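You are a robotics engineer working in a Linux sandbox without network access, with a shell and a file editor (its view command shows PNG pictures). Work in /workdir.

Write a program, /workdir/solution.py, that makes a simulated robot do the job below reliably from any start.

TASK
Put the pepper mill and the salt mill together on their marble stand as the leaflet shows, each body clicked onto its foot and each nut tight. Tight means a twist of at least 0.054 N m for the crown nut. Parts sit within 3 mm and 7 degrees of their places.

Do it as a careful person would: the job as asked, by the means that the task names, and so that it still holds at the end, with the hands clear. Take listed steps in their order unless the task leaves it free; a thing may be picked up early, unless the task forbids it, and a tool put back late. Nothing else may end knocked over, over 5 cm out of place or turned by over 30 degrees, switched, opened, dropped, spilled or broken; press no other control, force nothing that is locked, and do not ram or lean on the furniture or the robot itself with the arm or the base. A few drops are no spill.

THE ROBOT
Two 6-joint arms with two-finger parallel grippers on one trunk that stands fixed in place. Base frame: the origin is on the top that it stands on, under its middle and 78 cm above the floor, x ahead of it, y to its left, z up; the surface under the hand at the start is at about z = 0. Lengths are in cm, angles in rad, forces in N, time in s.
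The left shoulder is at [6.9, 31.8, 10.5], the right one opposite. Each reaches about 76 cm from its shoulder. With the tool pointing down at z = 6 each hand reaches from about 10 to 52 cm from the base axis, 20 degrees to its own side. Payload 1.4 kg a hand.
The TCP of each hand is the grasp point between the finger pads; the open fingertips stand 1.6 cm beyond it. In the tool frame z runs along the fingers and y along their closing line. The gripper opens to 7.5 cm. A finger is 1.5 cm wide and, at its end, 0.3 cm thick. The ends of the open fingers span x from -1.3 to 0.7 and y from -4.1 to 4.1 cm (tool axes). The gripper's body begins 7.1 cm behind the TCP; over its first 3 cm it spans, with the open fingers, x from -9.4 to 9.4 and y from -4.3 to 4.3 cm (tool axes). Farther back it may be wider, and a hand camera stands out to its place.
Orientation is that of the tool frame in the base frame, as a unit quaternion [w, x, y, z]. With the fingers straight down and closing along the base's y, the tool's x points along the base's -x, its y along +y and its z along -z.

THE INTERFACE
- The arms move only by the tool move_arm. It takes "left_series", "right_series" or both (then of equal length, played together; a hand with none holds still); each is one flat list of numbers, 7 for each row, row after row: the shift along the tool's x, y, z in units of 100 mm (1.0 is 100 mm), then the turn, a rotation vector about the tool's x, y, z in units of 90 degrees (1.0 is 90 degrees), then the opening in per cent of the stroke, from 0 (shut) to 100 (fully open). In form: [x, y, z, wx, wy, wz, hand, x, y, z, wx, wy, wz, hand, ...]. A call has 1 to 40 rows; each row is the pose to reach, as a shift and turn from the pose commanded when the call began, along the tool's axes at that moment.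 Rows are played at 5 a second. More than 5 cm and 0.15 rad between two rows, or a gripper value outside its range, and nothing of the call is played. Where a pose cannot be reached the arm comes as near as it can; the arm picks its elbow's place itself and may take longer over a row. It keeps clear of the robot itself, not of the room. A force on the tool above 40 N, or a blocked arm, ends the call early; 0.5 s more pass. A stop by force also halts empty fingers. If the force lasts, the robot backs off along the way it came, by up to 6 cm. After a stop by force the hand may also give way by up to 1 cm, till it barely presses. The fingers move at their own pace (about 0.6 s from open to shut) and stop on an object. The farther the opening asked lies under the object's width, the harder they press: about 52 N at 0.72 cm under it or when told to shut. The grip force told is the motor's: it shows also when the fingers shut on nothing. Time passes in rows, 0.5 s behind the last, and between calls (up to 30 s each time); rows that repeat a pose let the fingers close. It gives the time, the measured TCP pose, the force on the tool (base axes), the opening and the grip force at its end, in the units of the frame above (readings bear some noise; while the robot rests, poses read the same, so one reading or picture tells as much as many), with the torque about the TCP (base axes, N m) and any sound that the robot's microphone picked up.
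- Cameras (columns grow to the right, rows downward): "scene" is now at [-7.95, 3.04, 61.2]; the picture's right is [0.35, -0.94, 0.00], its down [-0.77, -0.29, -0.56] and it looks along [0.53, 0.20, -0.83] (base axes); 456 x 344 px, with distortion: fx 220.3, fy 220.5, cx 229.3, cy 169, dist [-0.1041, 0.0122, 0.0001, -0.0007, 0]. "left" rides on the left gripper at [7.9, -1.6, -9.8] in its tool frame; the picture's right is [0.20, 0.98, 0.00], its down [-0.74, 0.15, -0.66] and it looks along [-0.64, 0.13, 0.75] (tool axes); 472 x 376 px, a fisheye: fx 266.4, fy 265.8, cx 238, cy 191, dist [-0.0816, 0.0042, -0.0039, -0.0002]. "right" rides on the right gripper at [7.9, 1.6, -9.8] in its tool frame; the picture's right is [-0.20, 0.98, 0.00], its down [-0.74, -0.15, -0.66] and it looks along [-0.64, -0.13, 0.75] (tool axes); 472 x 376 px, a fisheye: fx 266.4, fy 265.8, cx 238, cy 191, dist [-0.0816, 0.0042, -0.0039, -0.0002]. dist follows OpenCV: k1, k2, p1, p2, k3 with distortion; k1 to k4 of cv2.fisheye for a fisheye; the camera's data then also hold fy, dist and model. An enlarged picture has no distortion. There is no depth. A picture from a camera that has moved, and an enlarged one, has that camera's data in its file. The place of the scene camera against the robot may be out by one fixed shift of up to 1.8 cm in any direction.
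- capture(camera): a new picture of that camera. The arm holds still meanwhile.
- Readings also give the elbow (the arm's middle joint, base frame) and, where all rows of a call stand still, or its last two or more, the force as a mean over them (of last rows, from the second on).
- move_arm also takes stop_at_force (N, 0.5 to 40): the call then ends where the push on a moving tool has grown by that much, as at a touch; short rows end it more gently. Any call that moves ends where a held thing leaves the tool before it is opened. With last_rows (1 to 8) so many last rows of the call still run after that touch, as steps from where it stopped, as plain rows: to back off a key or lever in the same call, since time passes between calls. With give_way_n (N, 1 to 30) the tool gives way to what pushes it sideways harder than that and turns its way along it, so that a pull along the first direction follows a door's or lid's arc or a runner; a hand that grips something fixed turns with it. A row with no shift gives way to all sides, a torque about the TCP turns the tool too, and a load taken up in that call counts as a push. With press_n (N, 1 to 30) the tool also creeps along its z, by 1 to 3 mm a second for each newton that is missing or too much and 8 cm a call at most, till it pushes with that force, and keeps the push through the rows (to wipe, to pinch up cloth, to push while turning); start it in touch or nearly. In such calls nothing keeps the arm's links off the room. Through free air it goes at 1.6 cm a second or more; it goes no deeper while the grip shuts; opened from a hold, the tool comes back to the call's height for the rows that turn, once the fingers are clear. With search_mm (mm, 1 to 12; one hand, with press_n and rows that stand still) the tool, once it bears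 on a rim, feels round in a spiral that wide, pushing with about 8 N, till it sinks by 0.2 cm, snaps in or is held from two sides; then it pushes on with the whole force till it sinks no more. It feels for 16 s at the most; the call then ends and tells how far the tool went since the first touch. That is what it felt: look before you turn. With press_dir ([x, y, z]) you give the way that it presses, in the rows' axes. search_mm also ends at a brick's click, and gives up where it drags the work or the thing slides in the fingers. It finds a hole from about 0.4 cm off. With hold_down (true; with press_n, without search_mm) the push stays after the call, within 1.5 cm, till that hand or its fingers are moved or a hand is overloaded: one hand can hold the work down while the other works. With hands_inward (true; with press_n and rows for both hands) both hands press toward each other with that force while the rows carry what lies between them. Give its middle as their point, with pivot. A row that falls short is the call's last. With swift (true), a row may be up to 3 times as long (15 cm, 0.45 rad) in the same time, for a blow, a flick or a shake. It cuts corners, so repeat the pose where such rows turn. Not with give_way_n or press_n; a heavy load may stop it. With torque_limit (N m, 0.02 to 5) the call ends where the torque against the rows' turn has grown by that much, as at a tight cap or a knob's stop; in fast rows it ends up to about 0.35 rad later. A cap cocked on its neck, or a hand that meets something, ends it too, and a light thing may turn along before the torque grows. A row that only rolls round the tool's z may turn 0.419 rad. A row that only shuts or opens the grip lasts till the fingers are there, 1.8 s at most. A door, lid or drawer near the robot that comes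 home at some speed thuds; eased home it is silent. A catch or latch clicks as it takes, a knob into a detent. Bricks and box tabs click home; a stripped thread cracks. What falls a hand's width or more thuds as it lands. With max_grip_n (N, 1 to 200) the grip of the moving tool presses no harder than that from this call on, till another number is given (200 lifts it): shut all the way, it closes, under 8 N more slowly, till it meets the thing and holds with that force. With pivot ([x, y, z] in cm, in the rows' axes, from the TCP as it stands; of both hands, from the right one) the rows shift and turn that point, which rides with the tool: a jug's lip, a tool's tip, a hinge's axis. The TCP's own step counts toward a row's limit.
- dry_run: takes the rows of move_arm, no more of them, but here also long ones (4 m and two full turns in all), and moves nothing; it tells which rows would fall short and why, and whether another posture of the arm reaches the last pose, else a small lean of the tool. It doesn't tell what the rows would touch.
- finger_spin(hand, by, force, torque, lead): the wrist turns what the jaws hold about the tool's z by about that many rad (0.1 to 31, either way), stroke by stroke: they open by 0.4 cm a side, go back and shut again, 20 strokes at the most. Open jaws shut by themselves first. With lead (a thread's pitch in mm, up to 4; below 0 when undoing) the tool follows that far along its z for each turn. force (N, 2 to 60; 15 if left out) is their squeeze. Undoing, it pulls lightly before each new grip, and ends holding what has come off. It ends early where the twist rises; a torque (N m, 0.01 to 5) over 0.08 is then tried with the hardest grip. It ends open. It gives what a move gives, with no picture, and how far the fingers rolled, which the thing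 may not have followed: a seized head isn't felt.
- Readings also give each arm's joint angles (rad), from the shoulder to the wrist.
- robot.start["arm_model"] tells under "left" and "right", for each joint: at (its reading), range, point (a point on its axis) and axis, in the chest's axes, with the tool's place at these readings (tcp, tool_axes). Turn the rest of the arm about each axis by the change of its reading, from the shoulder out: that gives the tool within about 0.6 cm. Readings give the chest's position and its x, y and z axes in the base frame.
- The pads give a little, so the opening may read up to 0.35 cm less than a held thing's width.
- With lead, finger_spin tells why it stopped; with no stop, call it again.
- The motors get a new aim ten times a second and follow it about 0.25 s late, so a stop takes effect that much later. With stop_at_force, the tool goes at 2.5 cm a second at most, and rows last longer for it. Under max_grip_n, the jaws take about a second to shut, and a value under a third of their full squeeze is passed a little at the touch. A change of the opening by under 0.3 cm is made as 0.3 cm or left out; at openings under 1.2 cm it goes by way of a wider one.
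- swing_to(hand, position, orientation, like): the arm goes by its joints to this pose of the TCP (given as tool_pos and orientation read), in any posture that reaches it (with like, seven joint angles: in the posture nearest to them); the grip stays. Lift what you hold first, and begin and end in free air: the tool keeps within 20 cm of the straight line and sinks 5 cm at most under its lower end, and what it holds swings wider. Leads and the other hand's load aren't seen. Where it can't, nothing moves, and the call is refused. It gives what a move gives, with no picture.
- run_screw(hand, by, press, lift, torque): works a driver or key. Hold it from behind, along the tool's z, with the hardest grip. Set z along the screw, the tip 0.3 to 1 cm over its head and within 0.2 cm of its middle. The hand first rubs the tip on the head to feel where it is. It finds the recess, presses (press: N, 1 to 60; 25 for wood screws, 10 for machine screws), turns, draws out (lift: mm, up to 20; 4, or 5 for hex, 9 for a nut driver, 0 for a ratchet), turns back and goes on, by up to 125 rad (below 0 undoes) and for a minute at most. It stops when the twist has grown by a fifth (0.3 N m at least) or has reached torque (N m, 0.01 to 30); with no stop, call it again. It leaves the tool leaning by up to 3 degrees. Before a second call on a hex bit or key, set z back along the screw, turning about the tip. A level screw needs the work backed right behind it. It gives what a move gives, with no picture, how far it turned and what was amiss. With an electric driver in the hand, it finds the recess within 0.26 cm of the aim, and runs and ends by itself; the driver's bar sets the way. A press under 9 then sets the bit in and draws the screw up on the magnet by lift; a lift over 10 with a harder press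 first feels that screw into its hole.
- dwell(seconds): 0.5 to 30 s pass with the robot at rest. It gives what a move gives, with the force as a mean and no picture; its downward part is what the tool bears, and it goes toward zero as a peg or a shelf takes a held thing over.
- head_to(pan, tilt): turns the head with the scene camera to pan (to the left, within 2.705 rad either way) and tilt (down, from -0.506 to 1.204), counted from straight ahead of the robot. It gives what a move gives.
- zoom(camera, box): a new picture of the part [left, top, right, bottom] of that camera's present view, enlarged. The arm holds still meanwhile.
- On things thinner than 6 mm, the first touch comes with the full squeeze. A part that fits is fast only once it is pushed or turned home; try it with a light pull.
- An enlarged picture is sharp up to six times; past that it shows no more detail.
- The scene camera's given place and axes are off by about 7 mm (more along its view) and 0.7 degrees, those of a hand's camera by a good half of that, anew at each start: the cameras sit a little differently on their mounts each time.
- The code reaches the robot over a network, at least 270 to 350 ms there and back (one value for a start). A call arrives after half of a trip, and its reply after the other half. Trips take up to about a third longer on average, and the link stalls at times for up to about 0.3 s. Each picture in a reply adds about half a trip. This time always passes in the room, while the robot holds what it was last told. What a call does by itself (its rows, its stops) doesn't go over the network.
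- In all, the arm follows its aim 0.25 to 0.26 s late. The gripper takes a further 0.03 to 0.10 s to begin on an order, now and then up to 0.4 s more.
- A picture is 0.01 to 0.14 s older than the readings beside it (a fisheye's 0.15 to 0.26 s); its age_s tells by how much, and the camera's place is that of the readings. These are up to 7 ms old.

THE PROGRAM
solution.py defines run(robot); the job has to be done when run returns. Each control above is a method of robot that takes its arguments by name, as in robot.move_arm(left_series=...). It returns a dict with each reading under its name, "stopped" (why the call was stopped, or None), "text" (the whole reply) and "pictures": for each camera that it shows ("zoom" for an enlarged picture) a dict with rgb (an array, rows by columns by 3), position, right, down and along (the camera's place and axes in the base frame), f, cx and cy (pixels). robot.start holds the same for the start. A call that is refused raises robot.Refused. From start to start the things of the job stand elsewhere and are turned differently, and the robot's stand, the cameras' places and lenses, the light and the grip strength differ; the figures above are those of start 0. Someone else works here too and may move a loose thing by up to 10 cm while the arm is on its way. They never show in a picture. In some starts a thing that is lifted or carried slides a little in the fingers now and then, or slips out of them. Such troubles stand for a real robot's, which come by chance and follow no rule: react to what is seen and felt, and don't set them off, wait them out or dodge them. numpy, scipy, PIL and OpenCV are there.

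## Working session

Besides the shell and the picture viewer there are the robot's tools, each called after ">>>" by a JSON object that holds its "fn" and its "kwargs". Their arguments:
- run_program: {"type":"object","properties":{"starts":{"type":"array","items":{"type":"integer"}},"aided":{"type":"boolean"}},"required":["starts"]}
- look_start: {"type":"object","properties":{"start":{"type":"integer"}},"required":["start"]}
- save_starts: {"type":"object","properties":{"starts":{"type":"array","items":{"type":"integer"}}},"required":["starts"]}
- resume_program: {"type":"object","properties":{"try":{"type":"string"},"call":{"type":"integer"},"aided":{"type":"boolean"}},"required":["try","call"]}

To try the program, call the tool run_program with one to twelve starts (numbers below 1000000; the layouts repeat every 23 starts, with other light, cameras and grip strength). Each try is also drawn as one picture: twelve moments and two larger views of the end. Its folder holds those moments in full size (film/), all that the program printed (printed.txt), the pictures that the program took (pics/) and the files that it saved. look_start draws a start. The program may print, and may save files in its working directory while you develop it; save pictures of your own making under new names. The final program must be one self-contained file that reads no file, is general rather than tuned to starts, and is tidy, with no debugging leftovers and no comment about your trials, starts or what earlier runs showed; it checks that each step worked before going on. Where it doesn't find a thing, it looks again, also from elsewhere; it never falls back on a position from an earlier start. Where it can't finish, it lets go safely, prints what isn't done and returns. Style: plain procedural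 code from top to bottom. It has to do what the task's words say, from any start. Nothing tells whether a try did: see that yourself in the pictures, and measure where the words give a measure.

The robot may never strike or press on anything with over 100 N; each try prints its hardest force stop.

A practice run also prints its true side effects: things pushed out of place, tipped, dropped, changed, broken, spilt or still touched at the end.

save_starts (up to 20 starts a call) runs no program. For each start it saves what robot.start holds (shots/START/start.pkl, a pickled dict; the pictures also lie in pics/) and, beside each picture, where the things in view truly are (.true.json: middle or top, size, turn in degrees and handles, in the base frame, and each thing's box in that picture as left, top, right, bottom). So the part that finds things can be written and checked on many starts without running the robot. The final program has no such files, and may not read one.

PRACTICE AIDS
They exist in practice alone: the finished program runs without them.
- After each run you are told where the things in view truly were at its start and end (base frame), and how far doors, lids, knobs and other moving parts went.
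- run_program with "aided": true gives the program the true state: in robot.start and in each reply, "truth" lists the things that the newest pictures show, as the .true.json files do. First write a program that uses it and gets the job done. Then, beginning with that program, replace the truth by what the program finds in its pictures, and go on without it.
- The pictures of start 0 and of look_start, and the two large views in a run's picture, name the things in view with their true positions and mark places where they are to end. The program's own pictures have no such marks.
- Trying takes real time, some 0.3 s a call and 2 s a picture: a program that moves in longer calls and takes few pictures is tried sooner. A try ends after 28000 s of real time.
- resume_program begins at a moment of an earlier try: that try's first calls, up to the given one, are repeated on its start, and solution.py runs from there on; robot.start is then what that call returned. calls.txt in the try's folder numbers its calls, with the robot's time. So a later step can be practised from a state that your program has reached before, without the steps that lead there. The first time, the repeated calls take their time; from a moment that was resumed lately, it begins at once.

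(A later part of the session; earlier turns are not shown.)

```bash
cd /workdir; for s in 61 73; do echo ==== $s; awk '/TOPPLED the pepper body/{f=1} f' runs/027_start$s/trace.txt | grep -v "stroke\|trim\|dip" | cut -c1-200 | head -50; done
```

```text
==== 61
[442 1163s] PRINT TOPPLED the pepper body; trying again
[464 1225s] study shaft [ 9.59 -9.15 -0.02] axis [-0.01 -0.15  0.99] score 0.16 s 0.35 | E[ 9.56 -5.09 -1.28] y-90 t0 L-0.8
[464 1225s] survey 13 sbody[  4.1 -15.1] shead[-4.6 29.1] phead[ 3.6 28.8] sring[-13.   -5.4] sshaft[ 9.6 -8.8] sspring[ 2.9 16.7] pnut[-16.3  23.3] snut[-16.4  17.9]
[464 1225s] PRINT the pepper body was not found; trying again
[485 1283s] study shaft [ 9.68 -9.25 -0.01] axis [ 0.08 -0.15  0.99] score 0.15 s 0.38 | E[10.1  -5.18 -1.29] y-90 t0 L-0.8
[485 1283s] survey 14 sbody[  4.2 -15.1] pbody[-3.1 23. ] shead[-4.6 29. ] phead[ 1.8 17.4] sring[-13.1  -5.4] sshaft[ 9.5 -8.9] sspring[-4.6  6.8] pnut[-16.3  23.3] snut[-16.3  17.8]
[489 1291s] study body [-3.12 23.    2.1 ] axis [-0.01  0.    1.  ] score 0.11 s 0.4 | E[-5.19  2.39  1.6 ] y4 t91 L-3.1
[493 1329s] study body [ 1.52 21.3   0.56] axis [-0.03  1.    0.02] score 0.28 s 0.74 | E[-0.54  0.71  0.06] y4 t91 L-3.1
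[497 1338s] study body [ 1.58 24.59  0.58] axis [ 0.08 -1.    0.02] score 0.21 s 0.45 | E[-0.49  3.99  0.08] y4 t91 L-3.1
[501 1348s] study body [-1.15 20.41  0.57] axis [-0.16  0.99  0.02] score 0.16 s 0.57 | E[-3.22 -0.2   0.07] y4 t91 L-3.1
[505 1358s] study body [ 2.29 27.4   0.58] axis [-0.09  1.    0.02] score 0.15 s 0.43 | E[0.21 6.8  0.08] y4 t91 L-3.1
[505 1358s] plan [ 0. 95.] yaw 91
[507 1363s] sight body d [ 0.69 -0.77 -0.18] z 2.32 s 0.85 off [ 0.54 -0.71 -4.85] | E[-0.04 -0.07 -0.11] y4 t91 L-3.1
[509 1366s] sight body d [-0.05  0.05  0.02] z 2.34 s 0.74 off [-0.02  0.24 -0.2 ] | E[-0.05 -0.02 -0.1 ] y4 t91 L-3.1
[513 1376s] == picked the pepper body False 4.64 heading 94
[517 1398s] laid [-12.59  15.35   0.51] [ 0.17 -0.98  0.  ]
[517 1398s] plan [ 0. 58.] yaw -80
[519 1402s] sight body d [-0.74  0.11  0.24] z 2.74 s 0.95 off [-0.4   0.14 -4.09] | E[-0.24  0.07  0.24] y-170 t91 L-2.8
[521 1405s] sight body d [ 0.15 -0.03  0.01] z 2.75 s 0.87 off [0.3  0.04 0.04] | E[-0.16  0.03  0.25] y-170 t91 L-2.8
[525 1414s] == picked the pepper body True 4.5 heading -80
[525 1414s] fit heading -19
[528 1423s] watch body d [0.07 0.15 0.03] L 15.51 off [-0.39  0.09] lean [ 1.6 -0.3] tip [-0.01  0.05] s 0.98 0.68 [1.0, 0.9] | E[0.02 0.07 0.01] y-133 t2 L15.4
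[531 1430s] watch body d [-0.45  0.01 -0.14] L 2.72 off [-0.56 -0.02] lean [ 3.4 -0.7] tip  s 0.91 0.48 [0.9, 0.6] | E[-0.01  0.02  0.02] y-131 t4 L2.5
[535 1438s] watch body d [ 0.01  0.07 -0.02] L 2.58 off [0.02 0.18] lean [0.6 0.2] tip  s 0.93 0.61 [0.9, 0.9] | E[-0.04 -0.01 -0.02] y-130 t1 L2.5
[539 1446s] watch body d [-0.02 -0.09  0.02] L 2.65 off [ 0.03 -0.02] lean [0.6 1. ] tip  s 0.93 0.6 [0.9, 1.0] | E[-0.03  0.05  0.05] y-130 t1 L2.6
[542 1450s] watch body d [0.1 0.1 0. ] L 1.52 off [ 0.03 -0.04] lean [2.9 1.6] tip  s 0.93 0.67 [0.9, 0.7] | E[ 0.03 -0.02  0.01] y-130 t4 L1.3
[544 1455s] STOPPED move_arm stopped in row 3 (left hand): the arm was blocked; the commanded pose is now the measured one
[544 1455s]    TEXT stopped in row 3 (left hand): the arm was blocked; the commanded pose is now the measured one
[545 1456s] click None [9.0, 2.5, 0.9]
[545 1456s] PRINT the arm was stopped: stopped in row 3 (left hand): the arm was blocked; the commanded pose is now the measured one; trying again
[572 1536s] study shaft [ 9.7  -9.14 -0.02] axis [ 0.09 -0.15  0.98] score 0.15 s 0.37 | E[10.17 -5.08 -1.3 ] y-90 t0 L-0.8
[572 1536s] survey 13 sbody[  4.3 -15.1] shead[-4.6 29.1] phead[ 3.4 28.5] sring[-13.   -5.4] sshaft[ 9.5 -8.8] sspring[-17.   44.9] pnut[-16.4  23.4] snut[-16.4  17.8]
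[576 1573s] study body [-11.81  11.3    0.53] axis [ 0.09 -1.    0.01] score 0.17 s 0.41 | E[-0.04 -0.14  0.13] y-171 t91 L-3.2
[576 1573s] PRINT the pepper body was not found; trying again
[597 1630s] study shaft [ 7.87 26.42 -0.01] axis [0.07 0.12 0.99] score 0.2 s 0.27 | E[ 8.16 22.23 -1.26] y-179 t0 L-0.8
[597 1630s] survey 13 sbody[  4.3 -15.1] shead[-4.7 29.1] phead[ 3.4 28.6] sring[-12.9  -5.4] sshaft[ 7.7 26.2] sspring[ 9.6 -9.4] pnut[-16.4  23.4] snut[-16.4  17.9]
[601 1667s] study body [-11.85  11.31   0.46] axis [ 0.11 -0.99 -0.02] score 0.18 s 0.56 | E[-0.08 -0.13  0.06] y-171 t91 L-3.2
[601 1667s] PRINT the pepper body was not found; trying again
[622 1719s] study shaft [ 9.26 27.01 -0.03] axis [-0.24  0.01  0.97] score 0.17 s 0.29 | E[ 7.97 22.29 -1.38] y-179 t0 L-0.8
[622 1719s] survey 13 sbody[  4.2 -15.1] shead[-4.6 29.1] phead[ 3.6 28.9] sring[-12.9  -5.4] sshaft[ 9.7 27. ] sspring[ 8.5 28.6] pnut[-16.3  23.4] snut[-16.4  17.9]
[626 1756s] study body [-11.79  11.3    0.52] axis [ 0.09 -1.   -0.  ] score 0.19 s 0.53 | E[-0.03 -0.14  0.12] y-171 t91 L-3.2
[626 1756s] PRINT the pepper body was not found; trying again
[626 1756s] PRINT FAILED the pepper body could not be fitted
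[628 1762s] real 5293 cpu 772
==== 73
[407 1123s] PRINT TOPPLED the pepper body; trying again
[429 1179s] study shaft [-19.77  39.31  -0.02] axis [0.03 0.21 0.98] score 0.17 s 0.27 | E[-19.22  35.76  -1.33] y-88 t0 L-0.8
[429 1179s] survey 13 sbody[  4.2 -15. ] shead[-4.6 29.5] phead[ 0.6 24.6] sring[-13.1  -5.5] sshaft[-19.8  38.9] sspring[-11.1  23.5] pnut[-16.3  18. ] snut[-16.4  23.6]
[429 1179s] PRINT the pepper body was not found; trying again
[446 1206s] survey 12 sbody[  4.1 -14.8] shead[-4.8 29.4] phead[ 0.6 24.6] sring[-13.1  -5.4] sspring[-11.2  23.5] pnut[-16.5  18. ] snut[-16.5  23.6]
[450 1244s] study body [ 3.63 22.54  0.5 ] axis [ 0.78 -0.63 -0.01] score 0.23 s 0.88 | E[ 0.85 -1.29  0.1 ] y-129 t91 L-2.8
[450 1244s] plan [  0. 125.] yaw -39
[452 1250s] sight body d [-0.87  1.08  0.02] z 2.55 s 0.77 off [-0.54  0.95 -4.37] | E[ 0.03 -0.15  0.12] y-129 t91 L-2.8
[454 1254s] sight body d [-0.    0.41 -0.03] z 2.52 s 0.85 off [-0.05  0.66 -0.45] | E[-0.02  0.23  0.1 ] y-128 t91 L-2.7
[456 1256s] sight body d [-0.01  0.03 -0.01] z 2.51 s 0.8 off [-0.26  0.16 -0.54] | E[-0.03  0.26  0.09] y-128 t91 L-2.7
[458 1258s] sight body d [-0.01 -0.02  0.01] z 2.52 s 0.85 off [-0.28  0.02 -0.4 ] | E[-0.03  0.25  0.1 ] y-128 t91 L-2.7
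[464 1272s] == picked the pepper body False 4.73 heading -38
[468 1295s] laid [-11.41  -0.35   0.51] [-0.17  0.98  0.  ]
[468 1295s] plan [ 0. 58.] yaw 100
[470 1301s] sight body d [0.66 0.21 0.31] z 2.81 s 0.95 off [ 0.95  0.33 -4.16] | E[ 0.   -0.12  0.3 ] y7 t91 L-3.0
[472 1305s] sight body d [ 0.07 -0.13  0.01] z 2.82 s 0.94 off [ 0.12 -0.02  0.1 ] | E[ 0.1  -0.25  0.31] y7 t91 L-3.0
[474 1310s] == picked the pepper body True 4.56 heading 98
[474 1310s] fit heading -21
[477 1319s] watch body d [0.15 0.1  0.08] L 15.4 off [-0.14  0.13] lean [1.9 0.2] tip [ 0.02 -0.03] s 0.94 0.64 [0.9, 0.9] | E[-0.   -0.05 -0.1 ] y-77 t2 L15.4
[480 1326s] watch body d [-0.23 -0.2  -0.13] L 2.62 off [-0.45 -0.1 ] lean [1.  0.8] tip  s 0.93 0.66 [1.0, 0.8] | E[-0.08 -0.04  0.02] y-77 t1 L2.5
[484 1334s] watch body d [-0.03  0.09  0.09] L 3.03 off [0.11 0.16] lean [-0.1  1. ] tip  s 0.95 0.65 [0.9, 0.7] | E[ 0.   -0.06  0.03] y-75 t1 L3.0
[487 1339s] watch body d [0.01 0.02 0.04] L 1.54 off [0.04 0.05] lean [2.  2.2] tip  s 0.92 0.7 [0.9, 0.8] | E[-0.11  0.01  0.03] y-75 t4 L1.3
[490 1346s] STOPPED move_arm stopped in row 4 (left hand): the arm was blocked; the commanded pose is now the measured one
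[490 1346s]    TEXT stopped in row 4 (left hand): the arm was blocked; the commanded pose is now the measured one
[491 1347s] click None [9.8, 19.8, 3.6, 1.0]
[491 1347s] PRINT the arm was stopped: stopped in row 4 (left hand): the arm was blocked; the commanded pose is now the measured one; trying again
[518 1425s] study shaft [-8.69 34.83 -0.05] axis [0.21 0.23 0.95] score 0.17 s 0.17 | E[-7.3  31.26 -1.5 ] y-90 t0 L-0.8
[518 1425s] survey 13 sbody[  4.5 -14.9] shead[-4.7 29.5] phead[ 3.7 30.6] sring[-13.1  -5.5] sshaft[-9.1 34.4] sspring[-11.1  23.5] pnut[-16.4  23.6] snut[-16.4  17.9]
[522 1463s] study body [-11.58   3.89   0.46] axis [-0.12  0.99 -0.02] score 0.21 s 0.93 | E[-0.34  0.01 -0.04] y6 t91 L-3.1
[522 1463s] plan [ 0. 58.] yaw 97
[524 1472s] sight body d [ 0.48 -0.17  0.36] z 2.88 s 0.91 off [ 0.46 -0.27 -4.  ] | E[ 0.11 -0.17  0.32] y6 t91 L-3.1
[526 1476s] sight body d [ 0.03 -0.09  0.03] z 2.92 s 0.95 off [ 0.08 -0.03  0.02] | E[ 0.15 -0.26  0.35] y6 t91 L-3.1
[528 1481s] == picked the pepper body True 4.45 heading 97
[528 1481s] fit heading -21
[531 1491s] watch body d [0.23 0.01 0.17] L 15.46 off [-0.11  0.08] lean [0.6 0.1] tip [0.02 0.02] s 0.97 0.68 [0.9, 0.9] | E[-0.06 -0.11 -0.04] y-69 t0 L15.5
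[534 1497s] watch body d [-0.22  0.02 -0.16] L 2.65 off [-0.45 -0.16] lean [0.7 1. ] tip  s 0.91 0.59 [0.9, 0.8] | E[-0.1  -0.09  0.05] y-69 t1 L2.5
[537 1503s] watch body d [ 0.01 -0.05  0.05] L 2.84 off [-0.07  0.01] lean [-0.1  1.1] tip  s 0.92 0.61 [0.9, 0.8] | E[-0.07 -0.01  0.04] y-68 t1 L2.8
[540 1507s] watch body d [0.01 0.08 0.01] L 1.52 off [-0.01  0.05] lean [2.1 2. ] tip  s 0.91 0.67 [0.9, 0.8] | E[-0.06 -0.01  0.02] y-68 t3 L1.4
[543 1514s] STOPPED move_arm stopped in row 4 (left hand): the arm was blocked; the commanded pose is now the measured one
[543 1514s]    TEXT stopped in row 4 (left hand): the arm was blocked; the commanded pose is now the measured one
[544 1515s] click None [10.5, 18.5, 2.7, 0.5]
[544 1515s] PRINT the arm was stopped: stopped in row 4 (left hand): the arm was blocked; the commanded pose is now the measured one; trying again
[548 1527s] fit heading -21
[551 1534s] watch body d [ 0.    0.21 -0.07] L 15.4 off [-0.23  0.33] lean [ 1.  -0.5] tip [-0.03 -0.03] s 0.95 0.61 [0.9, 0.9] | E[-0.05 -0.1  -0.1 ] y-68 t1 L15.4
[554 1540s] watch body d [-0.06 -0.14  0.11] L 2.77 off [-0.23 -0.19] lean [0.6 1.1] tip  s 0.9 0.59 [0.9, 0.8] | E[-0.08 -0.01 -0.03] y-68 t1 L2.7
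[557 1545s] watch body d [-0.01 -0.09 -0.02] L 2.84 off [-0.06 -0.06] lean [0.3 1. ] tip  s 0.91 0.61 [0.9, 0.7] | E[-0.04  0.01  0.04] y-68 t1 L2.8
[560 1550s] watch body d [ 0.03 -0.01  0.04] L 1.54 off [-0.04  0.01] lean [2.3 1.7] tip  s 0.92 0.69 [0.9, 0.8] | E[-0.07  0.02  0.03] y-68 t3 L1.4
[563 1557s] STOPPED move_arm stopped in row 4 (left hand): the arm was blocked; the commanded pose is now the measured one
[563 1557s]    TEXT stopped in row 4 (left hand): the arm was blocked; the commanded pose is now the measured one
[564 1558s] click None [10.1, 19.5, 3.1, 1.0]
```

```bash
cd /workdir; for s in 59 71 54; do echo ==== $s; awk '/TOPPLED the salt spring/{f=1} /install salt body/{f=0} f' runs/027_start$s/trace.txt | grep -v "stroke\|trim\|dip\|study shaft\|== picked.*None" | sed 's/survey.*\(pspring\[[^]]*\]\)/survey \1/' | cut -c1-170 | head -50; done
```

```text
==== 59
[422 1170s] PRINT TOPPLED the salt spring; trying again
[444 1230s] survey pspring[-11.1  23.6] sspring[ 9.1 26.5] pnut[-16.2  23.5] snut[-16.3  17.9]
[446 1236s] sight spring d [ 0.3  -1.37 -0.1 ] z -0.1 s 0.49 off [ 0.27 -1.36 -2.87] | E[20.38  1.64 -0.1 ] y-90 t0 L-2.0
[446 1236s] PRINT the salt spring is not where it was; trying again
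[468 1296s] survey pspring[-11.1  23.6] sspring[ 9.  26.5] pnut[-16.3  23.5] snut[-16.3  17.9]
[472 1303s] study spring [ 9.  26.5 -0.6] axis [ 0.   -0.02  1.  ] score 0.34 s 0.4 | E[19.97  3.01  0.  ] y-90 t0 L-2.0
[476 1340s] study spring [-14.51  15.6   -1.42] axis [-0.37  0.93 -0.02] score 0.29 s 0.88 | E[-0.23 -0.21 -0.02] y-154 t90 L-2.2
[476 1340s] plan [180. -95.] yaw 111
[478 1350s] sight spring d [ 0.5   0.27 -0.2 ] z 0.4 s 0.47 off [ 0.31  0.2  -2.69] | E[ 0.22  0.04 -0.22] y-154 t90 L-2.2
[478 1350s] PRINT the salt spring is not where it was; trying again
[500 1409s] survey pspring[-11.1  23.6] sspring[-4.7 -6.4] pnut[-16.2  23.4] snut[-16.3  17.9]
[504 1417s] study spring [-4.71 -6.4  -0.6 ] axis [-0.01 -0.    1.  ] score 0.27 s 0.5 | E[  9.6 -22.2   0.8] y-154 t90 L-2.2
[508 1454s] study spring [-14.51  15.59  -1.43] axis [ 0.47 -0.88 -0.05] score 0.29 s 0.86 | E[-0.22 -0.22 -0.03] y-154 t90 L-2.2
[508 1454s] plan [ 0. 85.] yaw -62
[510 1463s] sight spring d [0.32 0.46 0.05] z 0.69 s 0.66 off [ 0.21  0.45 -2.46] | E[0.07 0.23 0.02] y-154 t90 L-2.2
[512 1466s] sight spring d [0.02 0.05 0.03] z 0.72 s 0.59 off [ 0.22 -0.06 -0.1 ] | E[0.09 0.28 0.05] y-154 t90 L-2.2
[516 1480s] == picked the salt spring False 1.07 heading -64
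[520 1501s] laid [-8.72 16.58 -1.41] [-0.17 -0.98  0.  ]
[520 1501s] plan [ 0. 58.] yaw -99
[522 1505s] sight spring d [ 0.02 -0.03 -0.26] z 0.4 s 0.57 off [ 0.32 -0.05 -2.64] | E[ 0.12  0.1  -0.21] y170 t90 L-2.2
[522 1505s] PRINT the salt spring is not where it was; trying again
[544 1567s] survey pspring[-11.1  23.6] sspring[ 9.2 26.6] pnut[-16.4  23.6] snut[-16.3  18. ]
[548 1574s] study spring [ 9.2 26.6 -0.6] axis [-0.01 -0.01  1.  ] score 0.31 s 0.39 | E[20.17  3.11  0.  ] y-90 t0 L-2.0
[552 1611s] study spring [-9.5  15.2  -1.41] axis [-0.11 -0.99 -0.01] score 0.32 s 0.75 | E[-0.22 -0.01 -0.01] y170 t90 L-2.2
[556 1618s] study spring [-7.9   6.   -1.43] axis [ 0.17  0.98 -0.06] score 0.19 s 0.46 | E[ 1.4  -9.21 -0.03] y170 t90 L-2.2
[560 1628s] study spring [-1.5 26.3 -1.4] axis [-0.57 -0.82  0.02] score 0.18 s 0.43 | E[ 9.48  2.8  -0.8 ] y-90 t0 L-2.0
[564 1636s] study spring [-11.1   6.   -1.4] axis [-0.17 -0.99  0.02] score 0.16 s 0.38 | E[-1.81 -9.21 -0.  ] y170 t90 L-2.2
[564 1636s] plan [ 0. 58.] yaw -96
[566 1644s] sight spring d [ 0.83 -0.1  -0.25] z 0.35 s 0.66 off [ 0.78 -0.12 -2.66] | E[ 0.52 -0.09 -0.26] y170 t90 L-2.2
[568 1647s] sight spring d [-0.25  0.12 -0.24] z 0.11 s 0.6 off [-0.3  -0.23 -1.75] | E[ 0.28  0.03 -0.5 ] y170 t90 L-2.2
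[570 1649s] sight spring d [-0.08  0.09 -0.05] z 0.06 s 0.57 off [-0.25 -0.41 -1.82] | E[ 0.2   0.12 -0.55] y170 t90 L-2.2
[570 1649s] PRINT the salt spring is not where it was; trying again
[592 1709s] survey pspring[-11.   23.5] sspring[-4.7 -6.3] pnut[-16.3  23.5] snut[-16.3  18. ]
[596 1717s] study spring [-4.71 -6.3  -0.6 ] axis [-0.04  0.    1.  ] score 0.25 s 0.53 | E[  4.59 -21.5    0.8 ] y170 t90 L-2.2
[600 1754s] study spring [-9.41 15.11 -1.42] axis [ 0.23  0.97 -0.01] score 0.35 s 0.83 | E[-0.13 -0.1  -0.02] y170 t90 L-2.2
[600 1754s] plan [ 180. -105.] yaw 77
[602 1764s] sight spring d [0.31 0.36 0.1 ] z 0.7 s 0.62 off [ 0.22  0.43 -2.36] | E[0.11 0.27 0.09] y170 t90 L-2.2
[604 1767s] sight spring d [-0.02  0.04  0.08] z 0.78 s 0.65 off [ 0.12 -0.03 -0.06] | E[0.08 0.31 0.17] y170 t90 L-2.2
[607 1776s] == picked the salt spring False 1.07 heading -100
[611 1802s] laid [-8.72 16.58 -1.41] [-0.17 -0.98  0.  ]
[611 1802s] plan [ 0. 58.] yaw -100
[614 1812s] sight spring d [0.4  0.19 0.06] z 0.79 s 0.58 off [ 0.49  0.15 -2.43] | E[ 0.41 -0.05  0.19] y-10 t90 L-2.2
[616 1815s] sight spring d [-0.23  0.26  0.03] z 0.81 s 0.61 off [ 0.11  0.14 -0.61] | E[0.21 0.2  0.22] y-10 t90 L-2.2
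[618 1817s] sight spring d [ 0.29 -0.2  -0.21] z 0.6 s 0.54 off [ 0.49 -0.38 -0.94] | E[0.48 0.01 0.  ] y-10 t90 L-2.2
[618 1817s] PRINT the salt spring is not where it was; trying again
[618 1817s] PRINT FAILED the salt spring could not be fitted
==== 71
[454 1205s] PRINT TOPPLED the salt spring; trying again
[476 1263s] survey pspring[-10.9  23.7] sspring[-9.1 19.7] pnut[-16.2  18.2] snut[-16.2  23.8]
[480 1270s] study spring [-9.1  19.69 -0.6 ] axis [ 0.02 -0.02  1.  ] score 0.27 s 0.69 | E[2.87 2.43 0.8 ] y24 t90 L-2.2
[484 1309s] study spring [  6.5 -11.7  -1.4] axis [0.81 0.58 0.02] score 0.34 s 0.52 | E[ 18.68 -28.85  -0.  ] y24 t90 L-2.2
[488 1318s] study spring [-12.12  17.09  -1.41] axis [ 0.45 -0.89 -0.  ] score 0.31 s 0.84 | E[-0.13 -0.19 -0.01] y24 t90 L-2.2
[488 1318s] plan [ 0. 75.] yaw -63
[490 1328s] sight spring d [ 0.37  0.38 -0.07] z 0.52 s 0.81 off [ 0.03  0.4  -2.4 ] | E[ 0.18  0.17 -0.09] y24 t90 L-2.2
[492 1331s] sight spring d [-0.28  0.19  0.19] z 0.71 s 0.62 off [-0.41 -0.48 -0.86] | E[0.09 0.25 0.11] y24 t90 L-2.2
[494 1332s] sight spring d [-0.03  0.05  0.12] z 0.83 s 0.61 off [-0.47 -0.48 -0.75] | E[0.05 0.3  0.23] y24 t90 L-2.2
[496 1334s] sight spring d [-0.04 -0.04 -0.04] z 0.79 s 0.61 off [-0.47 -0.54 -0.76] | E[0.   0.25 0.18] y23 t90 L-2.2
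[497 1336s] PRINT the hand does not come to the salt spring; trying again
[519 1391s] survey pspring[-10.9  23.7] sspring[-9.3 20.5] pnut[-16.2  18.1] snut[-16.1  23.8]
[523 1399s] study spring [-9.3  20.49 -0.6 ] axis [ 0.01 -0.02  1.  ] score 0.24 s 0.64 | E[ 1.56 -3.07 -0.  ] y-90 t0 L-2.0
[527 1436s] study spring [-7.4  23.6  -1.41] axis [-1.   -0.09 -0.01] score 0.32 s 0.65 | E[ 3.44  0.05 -0.81] y-90 t0 L-2.0
[531 1447s] study spring [  6.6  -11.79  -1.4 ] axis [0.81 0.59 0.03] score 0.32 s 0.52 | E[ 19.08 -29.05   0.  ] y23 t90 L-2.2
[535 1456s] study spring [-12.51  17.5   -1.41] axis [-0.36  0.93 -0.01] score 0.28 s 0.98 | E[-0.23  0.11 -0.01] y23 t90 L-2.2
[535 1456s] plan None yaw 111
[535 1456s] PRINT there is no room to grip the salt spring; trying again
[556 1511s] survey pspring[-10.9  23.7] sspring[-9.1 20.5] pnut[-16.2  18.1] snut[-16.2  23.7]
[560 1518s] study spring [-9.1 20.5 -0.6] axis [-0.01 -0.01  1.  ] score 0.28 s 0.68 | E[ 1.76 -3.06  0.  ] y-90 t0 L-2.0
[564 1556s] study spring [-12.41  17.39  -1.42] axis [ 0.45 -0.89 -0.03] score 0.35 s 0.88 | E[-0.13  0.01 -0.02] y23 t90 L-2.2
[564 1556s] plan [ 0. 75.] yaw -63
[566 1564s] sight spring d [0.23 0.27 0.21] z 0.84 s 0.64 off [ 0.09  0.07 -2.2 ] | E[0.11 0.28 0.2 ] y23 t90 L-2.2
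[568 1567s] sight spring d [-0.07 -0.01 -0.22] z 0.62 s 0.53 off [-0.38 -0.44 -1.06] | E[ 0.02  0.16 -0.02] y23 t90 L-2.2
[568 1567s] PRINT the salt spring is not where it was; trying again
[590 1624s] survey pspring[-10.9  23.7] sspring[-11.4  22.8] pnut[-16.2  18.2] snut[-16.1  23.8]
[594 1632s] study spring [-11.4  22.8  -0.6] axis [-0.   -0.01  1.  ] score 0.27 s 0.96 | E[-0.55 -0.78 -0.  ] y-90 t0 L-2.0
[596 1637s] sight spring d [0.71 0.81 0.25] z 0.25 s 0.85 off [ 0.88  0.87 -1.96] | E[0.15 0.03 0.25] y-90 t0 L-2.0
[598 1640s] sight spring d [-0.04 -0.   -0.09] z 0.16 s 0.8 off [-0.01 -0.01  0.11] | E[0.11 0.03 0.16] y-90 t0 L-2.0
[600 1645s] == picked the salt spring True 1.11 heading 59
[600 1645s] fit heading -30
[603 1650s] watch spring d [0.07 0.09 0.03] L 14.83 off [0.05 0.17] lean [ 0.6 -0.7] tip [ 0.01 -0.03] s 0.9 0.23 [1.0, 0.8] | E[ 0.07 -0.04  0.03] y-180 t1 L14.8
[608 1662s] watch spring d [-0.02 -0.09  0.05] L 13.76 off [-0.24 -0.19] lean [1.1 0.5] tip [0.18 0.06] s 0.64 0.21 [1.0, 0.8] | E[-0.01  0.02  0.06] y-180 t1 L13.7
[612 1672s] watch spring d [-0.08 -0.1   0.14] L 13.91 off [-0.   -0.07] lean [0.2 0.3] tip [0.14 0.04] s 0.59 0.17 [1.0, 0.8] | E[-0.1   0.04  0.11] y180 t1 L13.8
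[615 1677s] watch spring d [-0.36 -0.32 -0.28] L 12.99 off [ 1.05 -0.38] lean [-0.6  1.5] tip [ 0.98 -0.24] s 0.6 0.15 [1.0, 0.8] | E[-0.56 -0.24 -0.21] y179 t1 L13.2
[620 1682s] watch spring d [0. 0. 0.] L 12.97 off [ 1.91 -0.46] lean [-1.4  2.5] tip [ 1.27 -0.51] s 0.41 0.12 [1.0, 0.7] | E[-0.52 -0.29 -0.23] y179 t2 L13.1
[620 1682s] PRINT the salt spring or its mill is not seen where it should be; trying again
[620 1682s] PRINT FAILED the salt spring could not be fitted
==== 54
[195 508s] PRINT TOPPLED the salt spring; trying again
[217 576s] survey pspring[-11.   23.7] sspring[-4.6 -2.3] pnut[-16.2  23.7] snut[-16.3  18.1]
[217 576s] PRINT there is no room to grip the salt spring; trying again
[238 642s] survey pspring[-11.1  23.6] sspring[  2.5 -17.7] pnut[-16.3  23.7] snut[-16.3  18.1]
[242 651s] study spring [  2.5  -17.69  -0.6 ] axis [-0.    0.03  1.  ] score 0.23 s 0.49 | E[ 12.5  -31.98   0.8 ] y-18 t90 L-2.2
[246 690s] study spring [-10.02  14.31  -1.42] axis [-0.3  -0.95  0.  ] score 0.32 s 0.9 | E[-0.2  -0.05 -0.02] y-18 t90 L-2.2
[246 690s] plan [ 0. 58.] yaw -107
[248 702s] sight spring d [ 0.4   0.02 -0.17] z 0.41 s 0.72 off [ 0.45  0.01 -2.5 ] | E[ 0.19 -0.03 -0.18] y-18 t90 L-2.2
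[250 705s] sight spring d [-0.04  0.09 -0.21] z 0.2 s 0.63 off [-0.01 -0.19 -0.86] | E[ 0.16  0.06 -0.4 ] y-18 t90 L-2.2
[252 707s] sight spring d [ 0.06 -0.01 -0.07] z 0.13 s 0.63 off [-0.15 -0.27 -0.89] | E[ 0.22  0.05 -0.47] y-18 t90 L-2.2
[254 709s] sight spring d [-0.   -0.02 -0.04] z 0.09 s 0.63 off [-0.16 -0.34 -0.92] | E[ 0.21  0.03 -0.51] y-18 t90 L-2.2
[255 711s] PRINT the hand does not come to the salt spring; trying again
[277 777s] survey pspring[-11.   23.6] sspring[-4.6 -2.2] pnut[-16.2  23.6] snut[-16.3  18. ]
[281 785s] study spring [-4.61 -2.2  -0.6 ] axis [-0.03 -0.01  1.  ] score 0.22 s 0.47 | E[  5.3  -16.53   0.8 ] y-18 t90 L-2.2
[285 822s] study spring [-10.02  14.41  -1.42] axis [-0.3  -0.95  0.01] score 0.29 s 0.89 | E[-0.21  0.05 -0.02] y-18 t90 L-2.2
[285 822s] plan [ 0. 58.] yaw -108
[287 832s] sight spring d [ 0.72 -0.22  0.2 ] z 0.77 s 0.59 off [ 0.79 -0.24 -2.2 ] | E[ 0.47 -0.15  0.18] y-18 t90 L-2.2
[289 835s] sight spring d [-0.31  0.34 -0.03] z 0.74 s 0.5 off [-0.27  0.2  -0.31] | E[0.19 0.17 0.15] y-18 t90 L-2.2
[289 835s] PRINT the salt spring is not where it was; trying again
[311 900s] survey pspring[-11.1  23.6] sspring[-4.7  6.5] pnut[-16.3  23.7] snut[-16.3  18.1]
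[315 908s] study spring [-4.71  6.5  -0.6 ] axis [-0.02 -0.    1.  ] score 0.19 s 0.69 | E[ 5.15 -7.83  0.8 ] y-18 t90 L-2.2
[319 944s] study spring [-10.01  14.4   -1.41] axis [-0.3  -0.95  0.  ] score 0.35 s 0.89 | E[-0.2   0.04 -0.01] y-18 t90 L-2.2
[319 944s] plan [ 0. 58.] yaw -107
[321 953s] sight spring d [ 0.4  -0.1  -0.17] z 0.41 s 0.73 off [ 0.4  -0.15 -2.5 ] | E[ 0.19 -0.05 -0.18] y-18 t90 L-2.2
[323 956s] sight spring d [ 0.07  0.19 -0.13] z 0.29 s 0.58 off [ 0.04 -0.14 -0.81] | E[ 0.26  0.13 -0.31] y-18 t90 L-2.2
[323 956s] PRINT the salt spring is not where it was; trying again
[345 1018s] survey pspring[-11.1  23.6] sspring[-4.7 -6.3] pnut[-16.3  23.6] snut[-16.3  18.1]
[349 1026s] study spring [-4.7 -6.3 -0.6] axis [ 0.   -0.02  1.  ] score 0.29 s 0.7 | E[  5.24 -20.63   0.8 ] y-18 t90 L-2.2
[353 1061s] study spring [-10.02  14.31  -1.42] axis [-0.3  -0.95  0.01] score 0.32 s 0.89 | E[-0.21 -0.05 -0.02] y-18 t90 L-2.2
[353 1061s] plan [ 0. 58.] yaw -108
[355 1070s] sight spring d [ 0.41  0.01 -0.13] z 0.44 s 0.7 off [ 0.54  0.05 -2.51] | E[ 0.2  -0.04 -0.15] y-18 t90 L-2.2
[357 1074s] sight spring d [-0.07  0.1  -0.17] z 0.27 s 0.62 off [-0.19 -0.22 -0.79] | E[ 0.14  0.05 -0.32] y-18 t90 L-2.2
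[359 1075s] sight spring d [0.08 0.2  0.01] z 0.28 s 0.49 off [-0.21 -0.11 -0.72] | E[ 0.23  0.25 -0.31] y-18 t90 L-2.2
[359 1075s] PRINT the salt spring is not where it was; trying again
[359 1075s] PRINT FAILED the salt spring could not be fitted
```

```bash
cd /workdir; F='grep -v stroke\|dip\|study.shaft'; echo == 62; awk '/install salt nut/{f=1} f' runs/027_start62/trace.txt | grep -v "stroke\|dip\|study shaft\|== picked.*None" | sed 's/survey.*\(pnut\[[^]]*\]\)/survey \1/' | cut -c1-160 | head -40; for s in 58 59 71 54; do echo == $s;  awk '/install salt nut/{f=1} f' runs/027_start$s/trace.txt | grep "study nut\|plan\|picked.*\(True\|False\)\|PRINT\|laid\|DONE" | cut -c1-160; done; echo == 59;  grep -B8 "shaft was not gripped" runs/027_start59/trace.txt | cut -c1-170
```

```text
== 62
[539 1421s] #### install salt nut
[541 1430s] sight nut d [-0.45 -0.09  0.26] z 0.26 s 0.96 off [-0.25  0.   -2.11] | E[-0.22 -0.09  0.26] y-90 t0 L-2.0
[543 1433s] sight nut d [ 0.07  0.16 -0.  ] z 0.26 s 0.91 off [ 0.33  0.49 -0.5 ] | E[-0.15  0.06  0.26] y-90 t0 L-2.0
[545 1435s] sight nut d [ 0.02 -0.01 -0.01] z 0.25 s 0.92 off [ 0.34  0.51 -0.49] | E[-0.13  0.05  0.25] y-90 t0 L-2.0
[547 1437s] sight nut d [ 0.08 -0.08 -0.03] z 0.22 s 0.92 off [ 0.32  0.5  -0.49] | E[-0.05 -0.03  0.22] y-90 t0 L-2.0
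[550 1445s] trim [0.35 0.61] -> [-0.2 -0.1] 2
[552 1450s] PRINT the salt nut was not gripped; trying again
[575 1511s] survey pnut[-16.7  23.4] snut[-15.7  17.9]
[577 1516s] sight nut d [ 0.21 -0.06  0.22] z 0.22 s 0.82 off [ 0.09  0.07 -2.25] | E[0.03 0.02 0.22] y-88 t0 L-2.0
[579 1519s] sight nut d [-0.02 -0.11 -0.05] z 0.17 s 0.82 off [ 0.05 -0.    0.09] | E[ 0.02 -0.09  0.17] y-88 t0 L-2.0
[581 1524s] == picked the salt nut True 1.58 heading 15
[583 1530s] PRINT TOPPLED the salt nut; trying again
[605 1591s] survey pnut[-16.7  23.4] snut[ 7.4 -8.1]
[609 1599s] study nut [ 7.4  -8.11 -1.2 ] axis [0. 0. 1.] score 0.19 s 0.39 | E[ 21.05 -23.94   0.  ] y-100 t0 L-2.0
[613 1634s] study nut [-17.3   15.7   -1.16] axis [-0.97  0.26  0.01] score 0.23 s 0.7 | E[-3.21  0.31  0.04] y-100 t0 L-2.0
[617 1643s] study nut [ 6.9  11.6  -1.16] axis [-0.01  1.   -0.01] score 0.2 s 0.58 | E[20.91 -4.23  0.04] y-100 t0 L-2.0
[621 1652s] study nut [ 2.4  11.1  -1.16] axis [ 0.91 -0.42  0.01] score 0.18 s 0.58 | E[16.4  -4.65  0.04] y-100 t0 L-2.0
[625 1660s] study nut [-2.   24.9  -1.16] axis [-0.34  0.94  0.  ] score 0.18 s 0.22 | E[14.65  1.43  0.04] y-90 t0 L-2.0
[625 1660s] plan [180. -85.] yaw 165
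[627 1667s] sight nut d [ 0.23  0.18 -0.33] z 0.5 s 0.58 off [ 0.19  0.13 -3.02] | E[-2.98  0.5  -0.29] y-100 t0 L-2.0
[629 1670s] sight nut d [ 0.12  0.18 -0.03] z 0.47 s 0.52 off [ 0.33  0.34 -0.2 ] | E[-2.85  0.69 -0.32] y-100 t0 L-2.0
[629 1670s] PRINT the salt nut is not where it was; trying again
[651 1729s] survey pnut[-16.7  23.4] snut[-7.  34.7]
[655 1736s] study nut [-7.  34.7 -1.2] axis [0.01 0.   1.  ] score 0.17 s 0.4 | E[ 9.83 11.32 -0.  ] y-90 t0 L-2.0
[659 1772s] study nut [-17.4   15.7   -1.16] axis [-0.91  0.42 -0.01] score 0.24 s 0.66 | E[-3.31  0.31  0.04] y-100 t0 L-2.0
[663 1781s] study nut [  6.1  -13.2   -1.16] axis [ 0.08  1.   -0.  ] score 0.17 s 0.39 | E[ 19.66 -29.01   0.04] y-100 t0 L-2.0
[667 1791s] study nut [-2.1  30.5  -1.16] axis [-1. -0. -0.] score 0.17 s 0.32 | E[14.66  7.03  0.04] y-90 t0 L-2.0
[671 1800s] study nut [ 2.5  11.   -1.16] axis [ 0.91 -0.42  0.  ] score 0.17 s 0.57 | E[16.5  -4.75  0.04] y-100 t0 L-2.0
[671 1800s] plan [180. -95.] yaw 155
[673 1805s] sight nut d [ 0.29  0.56 -0.13] z 0.72 s 0.64 off [ 0.25  0.58 -2.89] | E[-3.01  0.87 -0.09] y-100 t0 L-2.0
[675 1808s] sight nut d [ 0.01  0.01 -0.02] z 0.7 s 0.54 off [ 0.14  0.07 -0.04] | E[-2.98  0.9  -0.1 ] y-100 t0 L-2.0
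[675 1808s] PRINT the salt nut is not where it was; trying again
[697 1871s] survey pnut[-16.7  23.4] snut[-13.8  15.3]
[701 1880s] study nut [-13.8  15.3  -1.2] axis [ 0. -0.  1.] score 0.3 s 0.95 | E[ 0.28 -0.15  0.  ] y-100 t0 L-2.0
[703 1885s] sight nut d [-0.26  0.14  0.16] z 0.16 s 0.85 off [-0.31  0.09 -2.27] | E[ 0.02 -0.01  0.16] y-100 t0 L-2.0
[705 1887s] sight nut d [-0.1  -0.06  0.12] z 0.28 s 0.86 off [0.02 0.02 0.27] | E[-0.08 -0.07  0.28] y-100 t0 L-2.0
[708 1894s] == picked the salt nut True 1.58 heading 30
[708 1894s] fit heading -27
[711 1898s] watch nut d [ 0.35  0.04 -0.19] L 14.74 off [0.41 0.09] lean [-0.  -0.4] tip [-0.02  0.02] s 1.0 0.66 [0.9, 0.8] | E[0.02 0.07 0.04] y-157 t1 L14.7
[713 1906s] trim [-0.21  0.01] -> [-0.   -0.07] 1
== 58
[334 831s] == picked the salt nut True 1.58 heading 78
[336 837s] PRINT TOPPLED the salt nut; trying again
[360 906s] PRINT the salt nut is not where it was; trying again
[386 972s] study nut [ 8.71 28.71 -1.2 ] axis [-0.01 -0.01  1.  ] score 0.24 s 0.42 | E[20.91  9.78 -0.1 ] y17 t90 L-2.1
[390 999s] study nut [-12.2   22.4   -1.16] axis [ 0.27 -0.96  0.01] score 0.26 s 0.76 | E[-0.08  3.77 -0.06] y17 t90 L-2.1
[394 1008s] study nut [-12.    20.5   -1.16] axis [-0.9  -0.43 -0.01] score 0.23 s 0.8 | E[ 0.09  1.87 -0.06] y17 t90 L-2.1
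[398 1017s] study nut [-11.9   17.8   -1.16] axis [-0.35  0.94  0.01] score 0.22 s 0.85 | E[ 0.16 -0.83 -0.06] y17 t90 L-2.1
[398 1017s] plan None yaw 110
[398 1017s] PRINT there is no room to grip the salt nut; trying again
[423 1088s] study nut [-12.2  18.5  -1.2] axis [-0.   -0.01  1.  ] score 0.3 s 0.78 | E[-0.13 -0.13 -0.1 ] y17 t90 L-2.1
[427 1120s] study nut [-12.1   18.2   -1.16] axis [-0.33  0.94  0.01] score 0.33 s 0.86 | E[-0.04 -0.43 -0.06] y17 t90 L-2.1
[427 1120s] plan [ 180. -105.] yaw 109
[431 1132s] PRINT the salt nut is not where it was; trying again
[457 1204s] study nut [-12.1  18.5  -1.2] axis [-0.01 -0.01  1.  ] score 0.3 s 0.78 | E[-0.03 -0.13 -0.1 ] y17 t90 L-2.1
[461 1239s] study nut [-12.1   18.1   -1.16] axis [-0.33  0.94  0.01] score 0.33 s 0.9 | E[-0.04 -0.53 -0.06] y17 t90 L-2.1
[461 1239s] plan [ 180. -105.] yaw 109
[467 1256s] == picked the salt nut False 1.58 heading -72
[471 1285s] laid [-15.07   9.39  -1.16] [ 0.17 -0.98  0.  ]
[471 1285s] plan [ 0. 58.] yaw -80
[481 1312s] == picked the salt nut True 1.62 heading -81
[600 1695s] DONE salt nut
== 59
[717 2045s] == picked the salt nut True 1.59 heading -12
[719 2052s] PRINT TOPPLED the salt nut; trying again
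[743 2118s] PRINT the salt nut is not where it was; trying again
[769 2189s] study nut [-12.3  20.4  -1.2] axis [ 0.   -0.01  1.  ] score 0.31 s 0.62 | E[-0.12 -0.01 -0.1 ] y35 t90 L-2.3
[773 2226s] study nut [-12.7   20.3   -1.16] axis [ 0.52 -0.85  0.01] score 0.31 s 0.89 | E[-0.52 -0.11 -0.06] y35 t90 L-2.3
[773 2226s] plan [ 0. 58.] yaw -59
[784 2254s] == picked the salt nut True 1.59 heading -56
[831 2504s] DONE salt nut
== 71
[733 1943s] == picked the salt nut True 1.59 heading 55
[735 1949s] PRINT TOPPLED the salt nut; trying again
[759 2010s] PRINT the salt nut is not where it was; trying again
[785 2072s] study nut [-7.5 24.4 -1.2] axis [0.01 0.   1.  ] score 0.3 s 0.74 | E[ 5.93 -1.15 -0.  ] y-96 t0 L-2.0
[789 2106s] study nut [-7.8  24.8  -1.16] axis [ 1.    0.09 -0.02] score 0.4 s 0.71 | E[ 5.63 -0.76  0.04] y-96 t0 L-2.0
[793 2115s] study nut [-13.8   25.2   -1.16] axis [-0.86 -0.51  0.  ] score 0.34 s 0.84 | E[-0.37 -0.4   0.04] y-96 t0 L-2.0
[793 2115s] plan [180. -55.] yaw -149
[795 2120s] PRINT the salt nut is not where it was; trying again
[821 2181s] study nut [-13.5  25.6  -1.2] axis [-0.  0.  1.] score 0.3 s 0.89 | E[-0.08  0.    0.  ] y-96 t0 L-2.0
[829 2201s] == picked the salt nut True 1.59 heading 64
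[880 2440s] DONE salt nut
== 54
[462 1306s] == picked the salt nut True 1.6 heading 87
[464 1312s] PRINT TOPPLED the salt nut; trying again
[488 1378s] PRINT the salt nut is not where it was; trying again
[514 1442s] study nut [-12.1  21.7  -1.2] axis [-0.01 -0.01  1.  ] score 0.32 s 0.79 | E[-0.13 -0.27 -0.1 ] y-167 t90 L-2.1
[518 1477s] study nut [-12.4   21.4   -1.16] axis [-0.18  0.98  0.02] score 0.36 s 0.84 | E[-0.43 -0.57 -0.06] y-167 t90 L-2.1
[518 1477s] plan [180. -95.] yaw 101
[524 1494s] == picked the salt nut False 1.57 heading -79
[528 1518s] laid [-11.93  15.39  -1.16] [-0.17 -0.98  0.  ]
[528 1518s] plan [ 0. 58.] yaw -100
[535 1538s] == picked the salt nut True 1.6 heading -101
[604 1806s] DONE salt nut
== 59
[66 167s] dip 1.2 0.89
[68 167s] watch foot d [0.02 0.02 0.03] L 0.13 off [ 0.02 -0.1 ] lean [0.9 0.4] tip  s 0.8 0.45 [0.9, 0.8] | E[-0.06  0.    0.08] y-112 t1 L0.0
[72 174s] watch foot d [ 0.16 -0.01 -0.03] L -0.03 off [ 0.16 -0.01] lean [-0.3  0.3] tip  s 0.81 0.49 [0.9, 0.8] | E[ 0.05  0.1  -0.08] y-112 t0 L0.0
[72 174s] DONE pepper foot
[72 174s] #### install pepper shaft
[74 184s] sight shaft d [ 0.01  0.04 -0.04] z 0.0 s 0.75 off [ 1.4   3.24 -2.68] | E[ 0.34  1.45 -0.15] y-93 t0 L-1.9
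[76 187s] sight shaft d [-0.1  -0.14 -0.  ] z -0.0 s 0.76 off [-0.08  0.03 -0.11] | E[ 0.21  1.33 -0.15] y-93 t0 L-1.9
[77 191s] == picked the pepper shaft None 0.33 heading 73
[77 191s] PRINT the pepper shaft was not gripped; trying again
```

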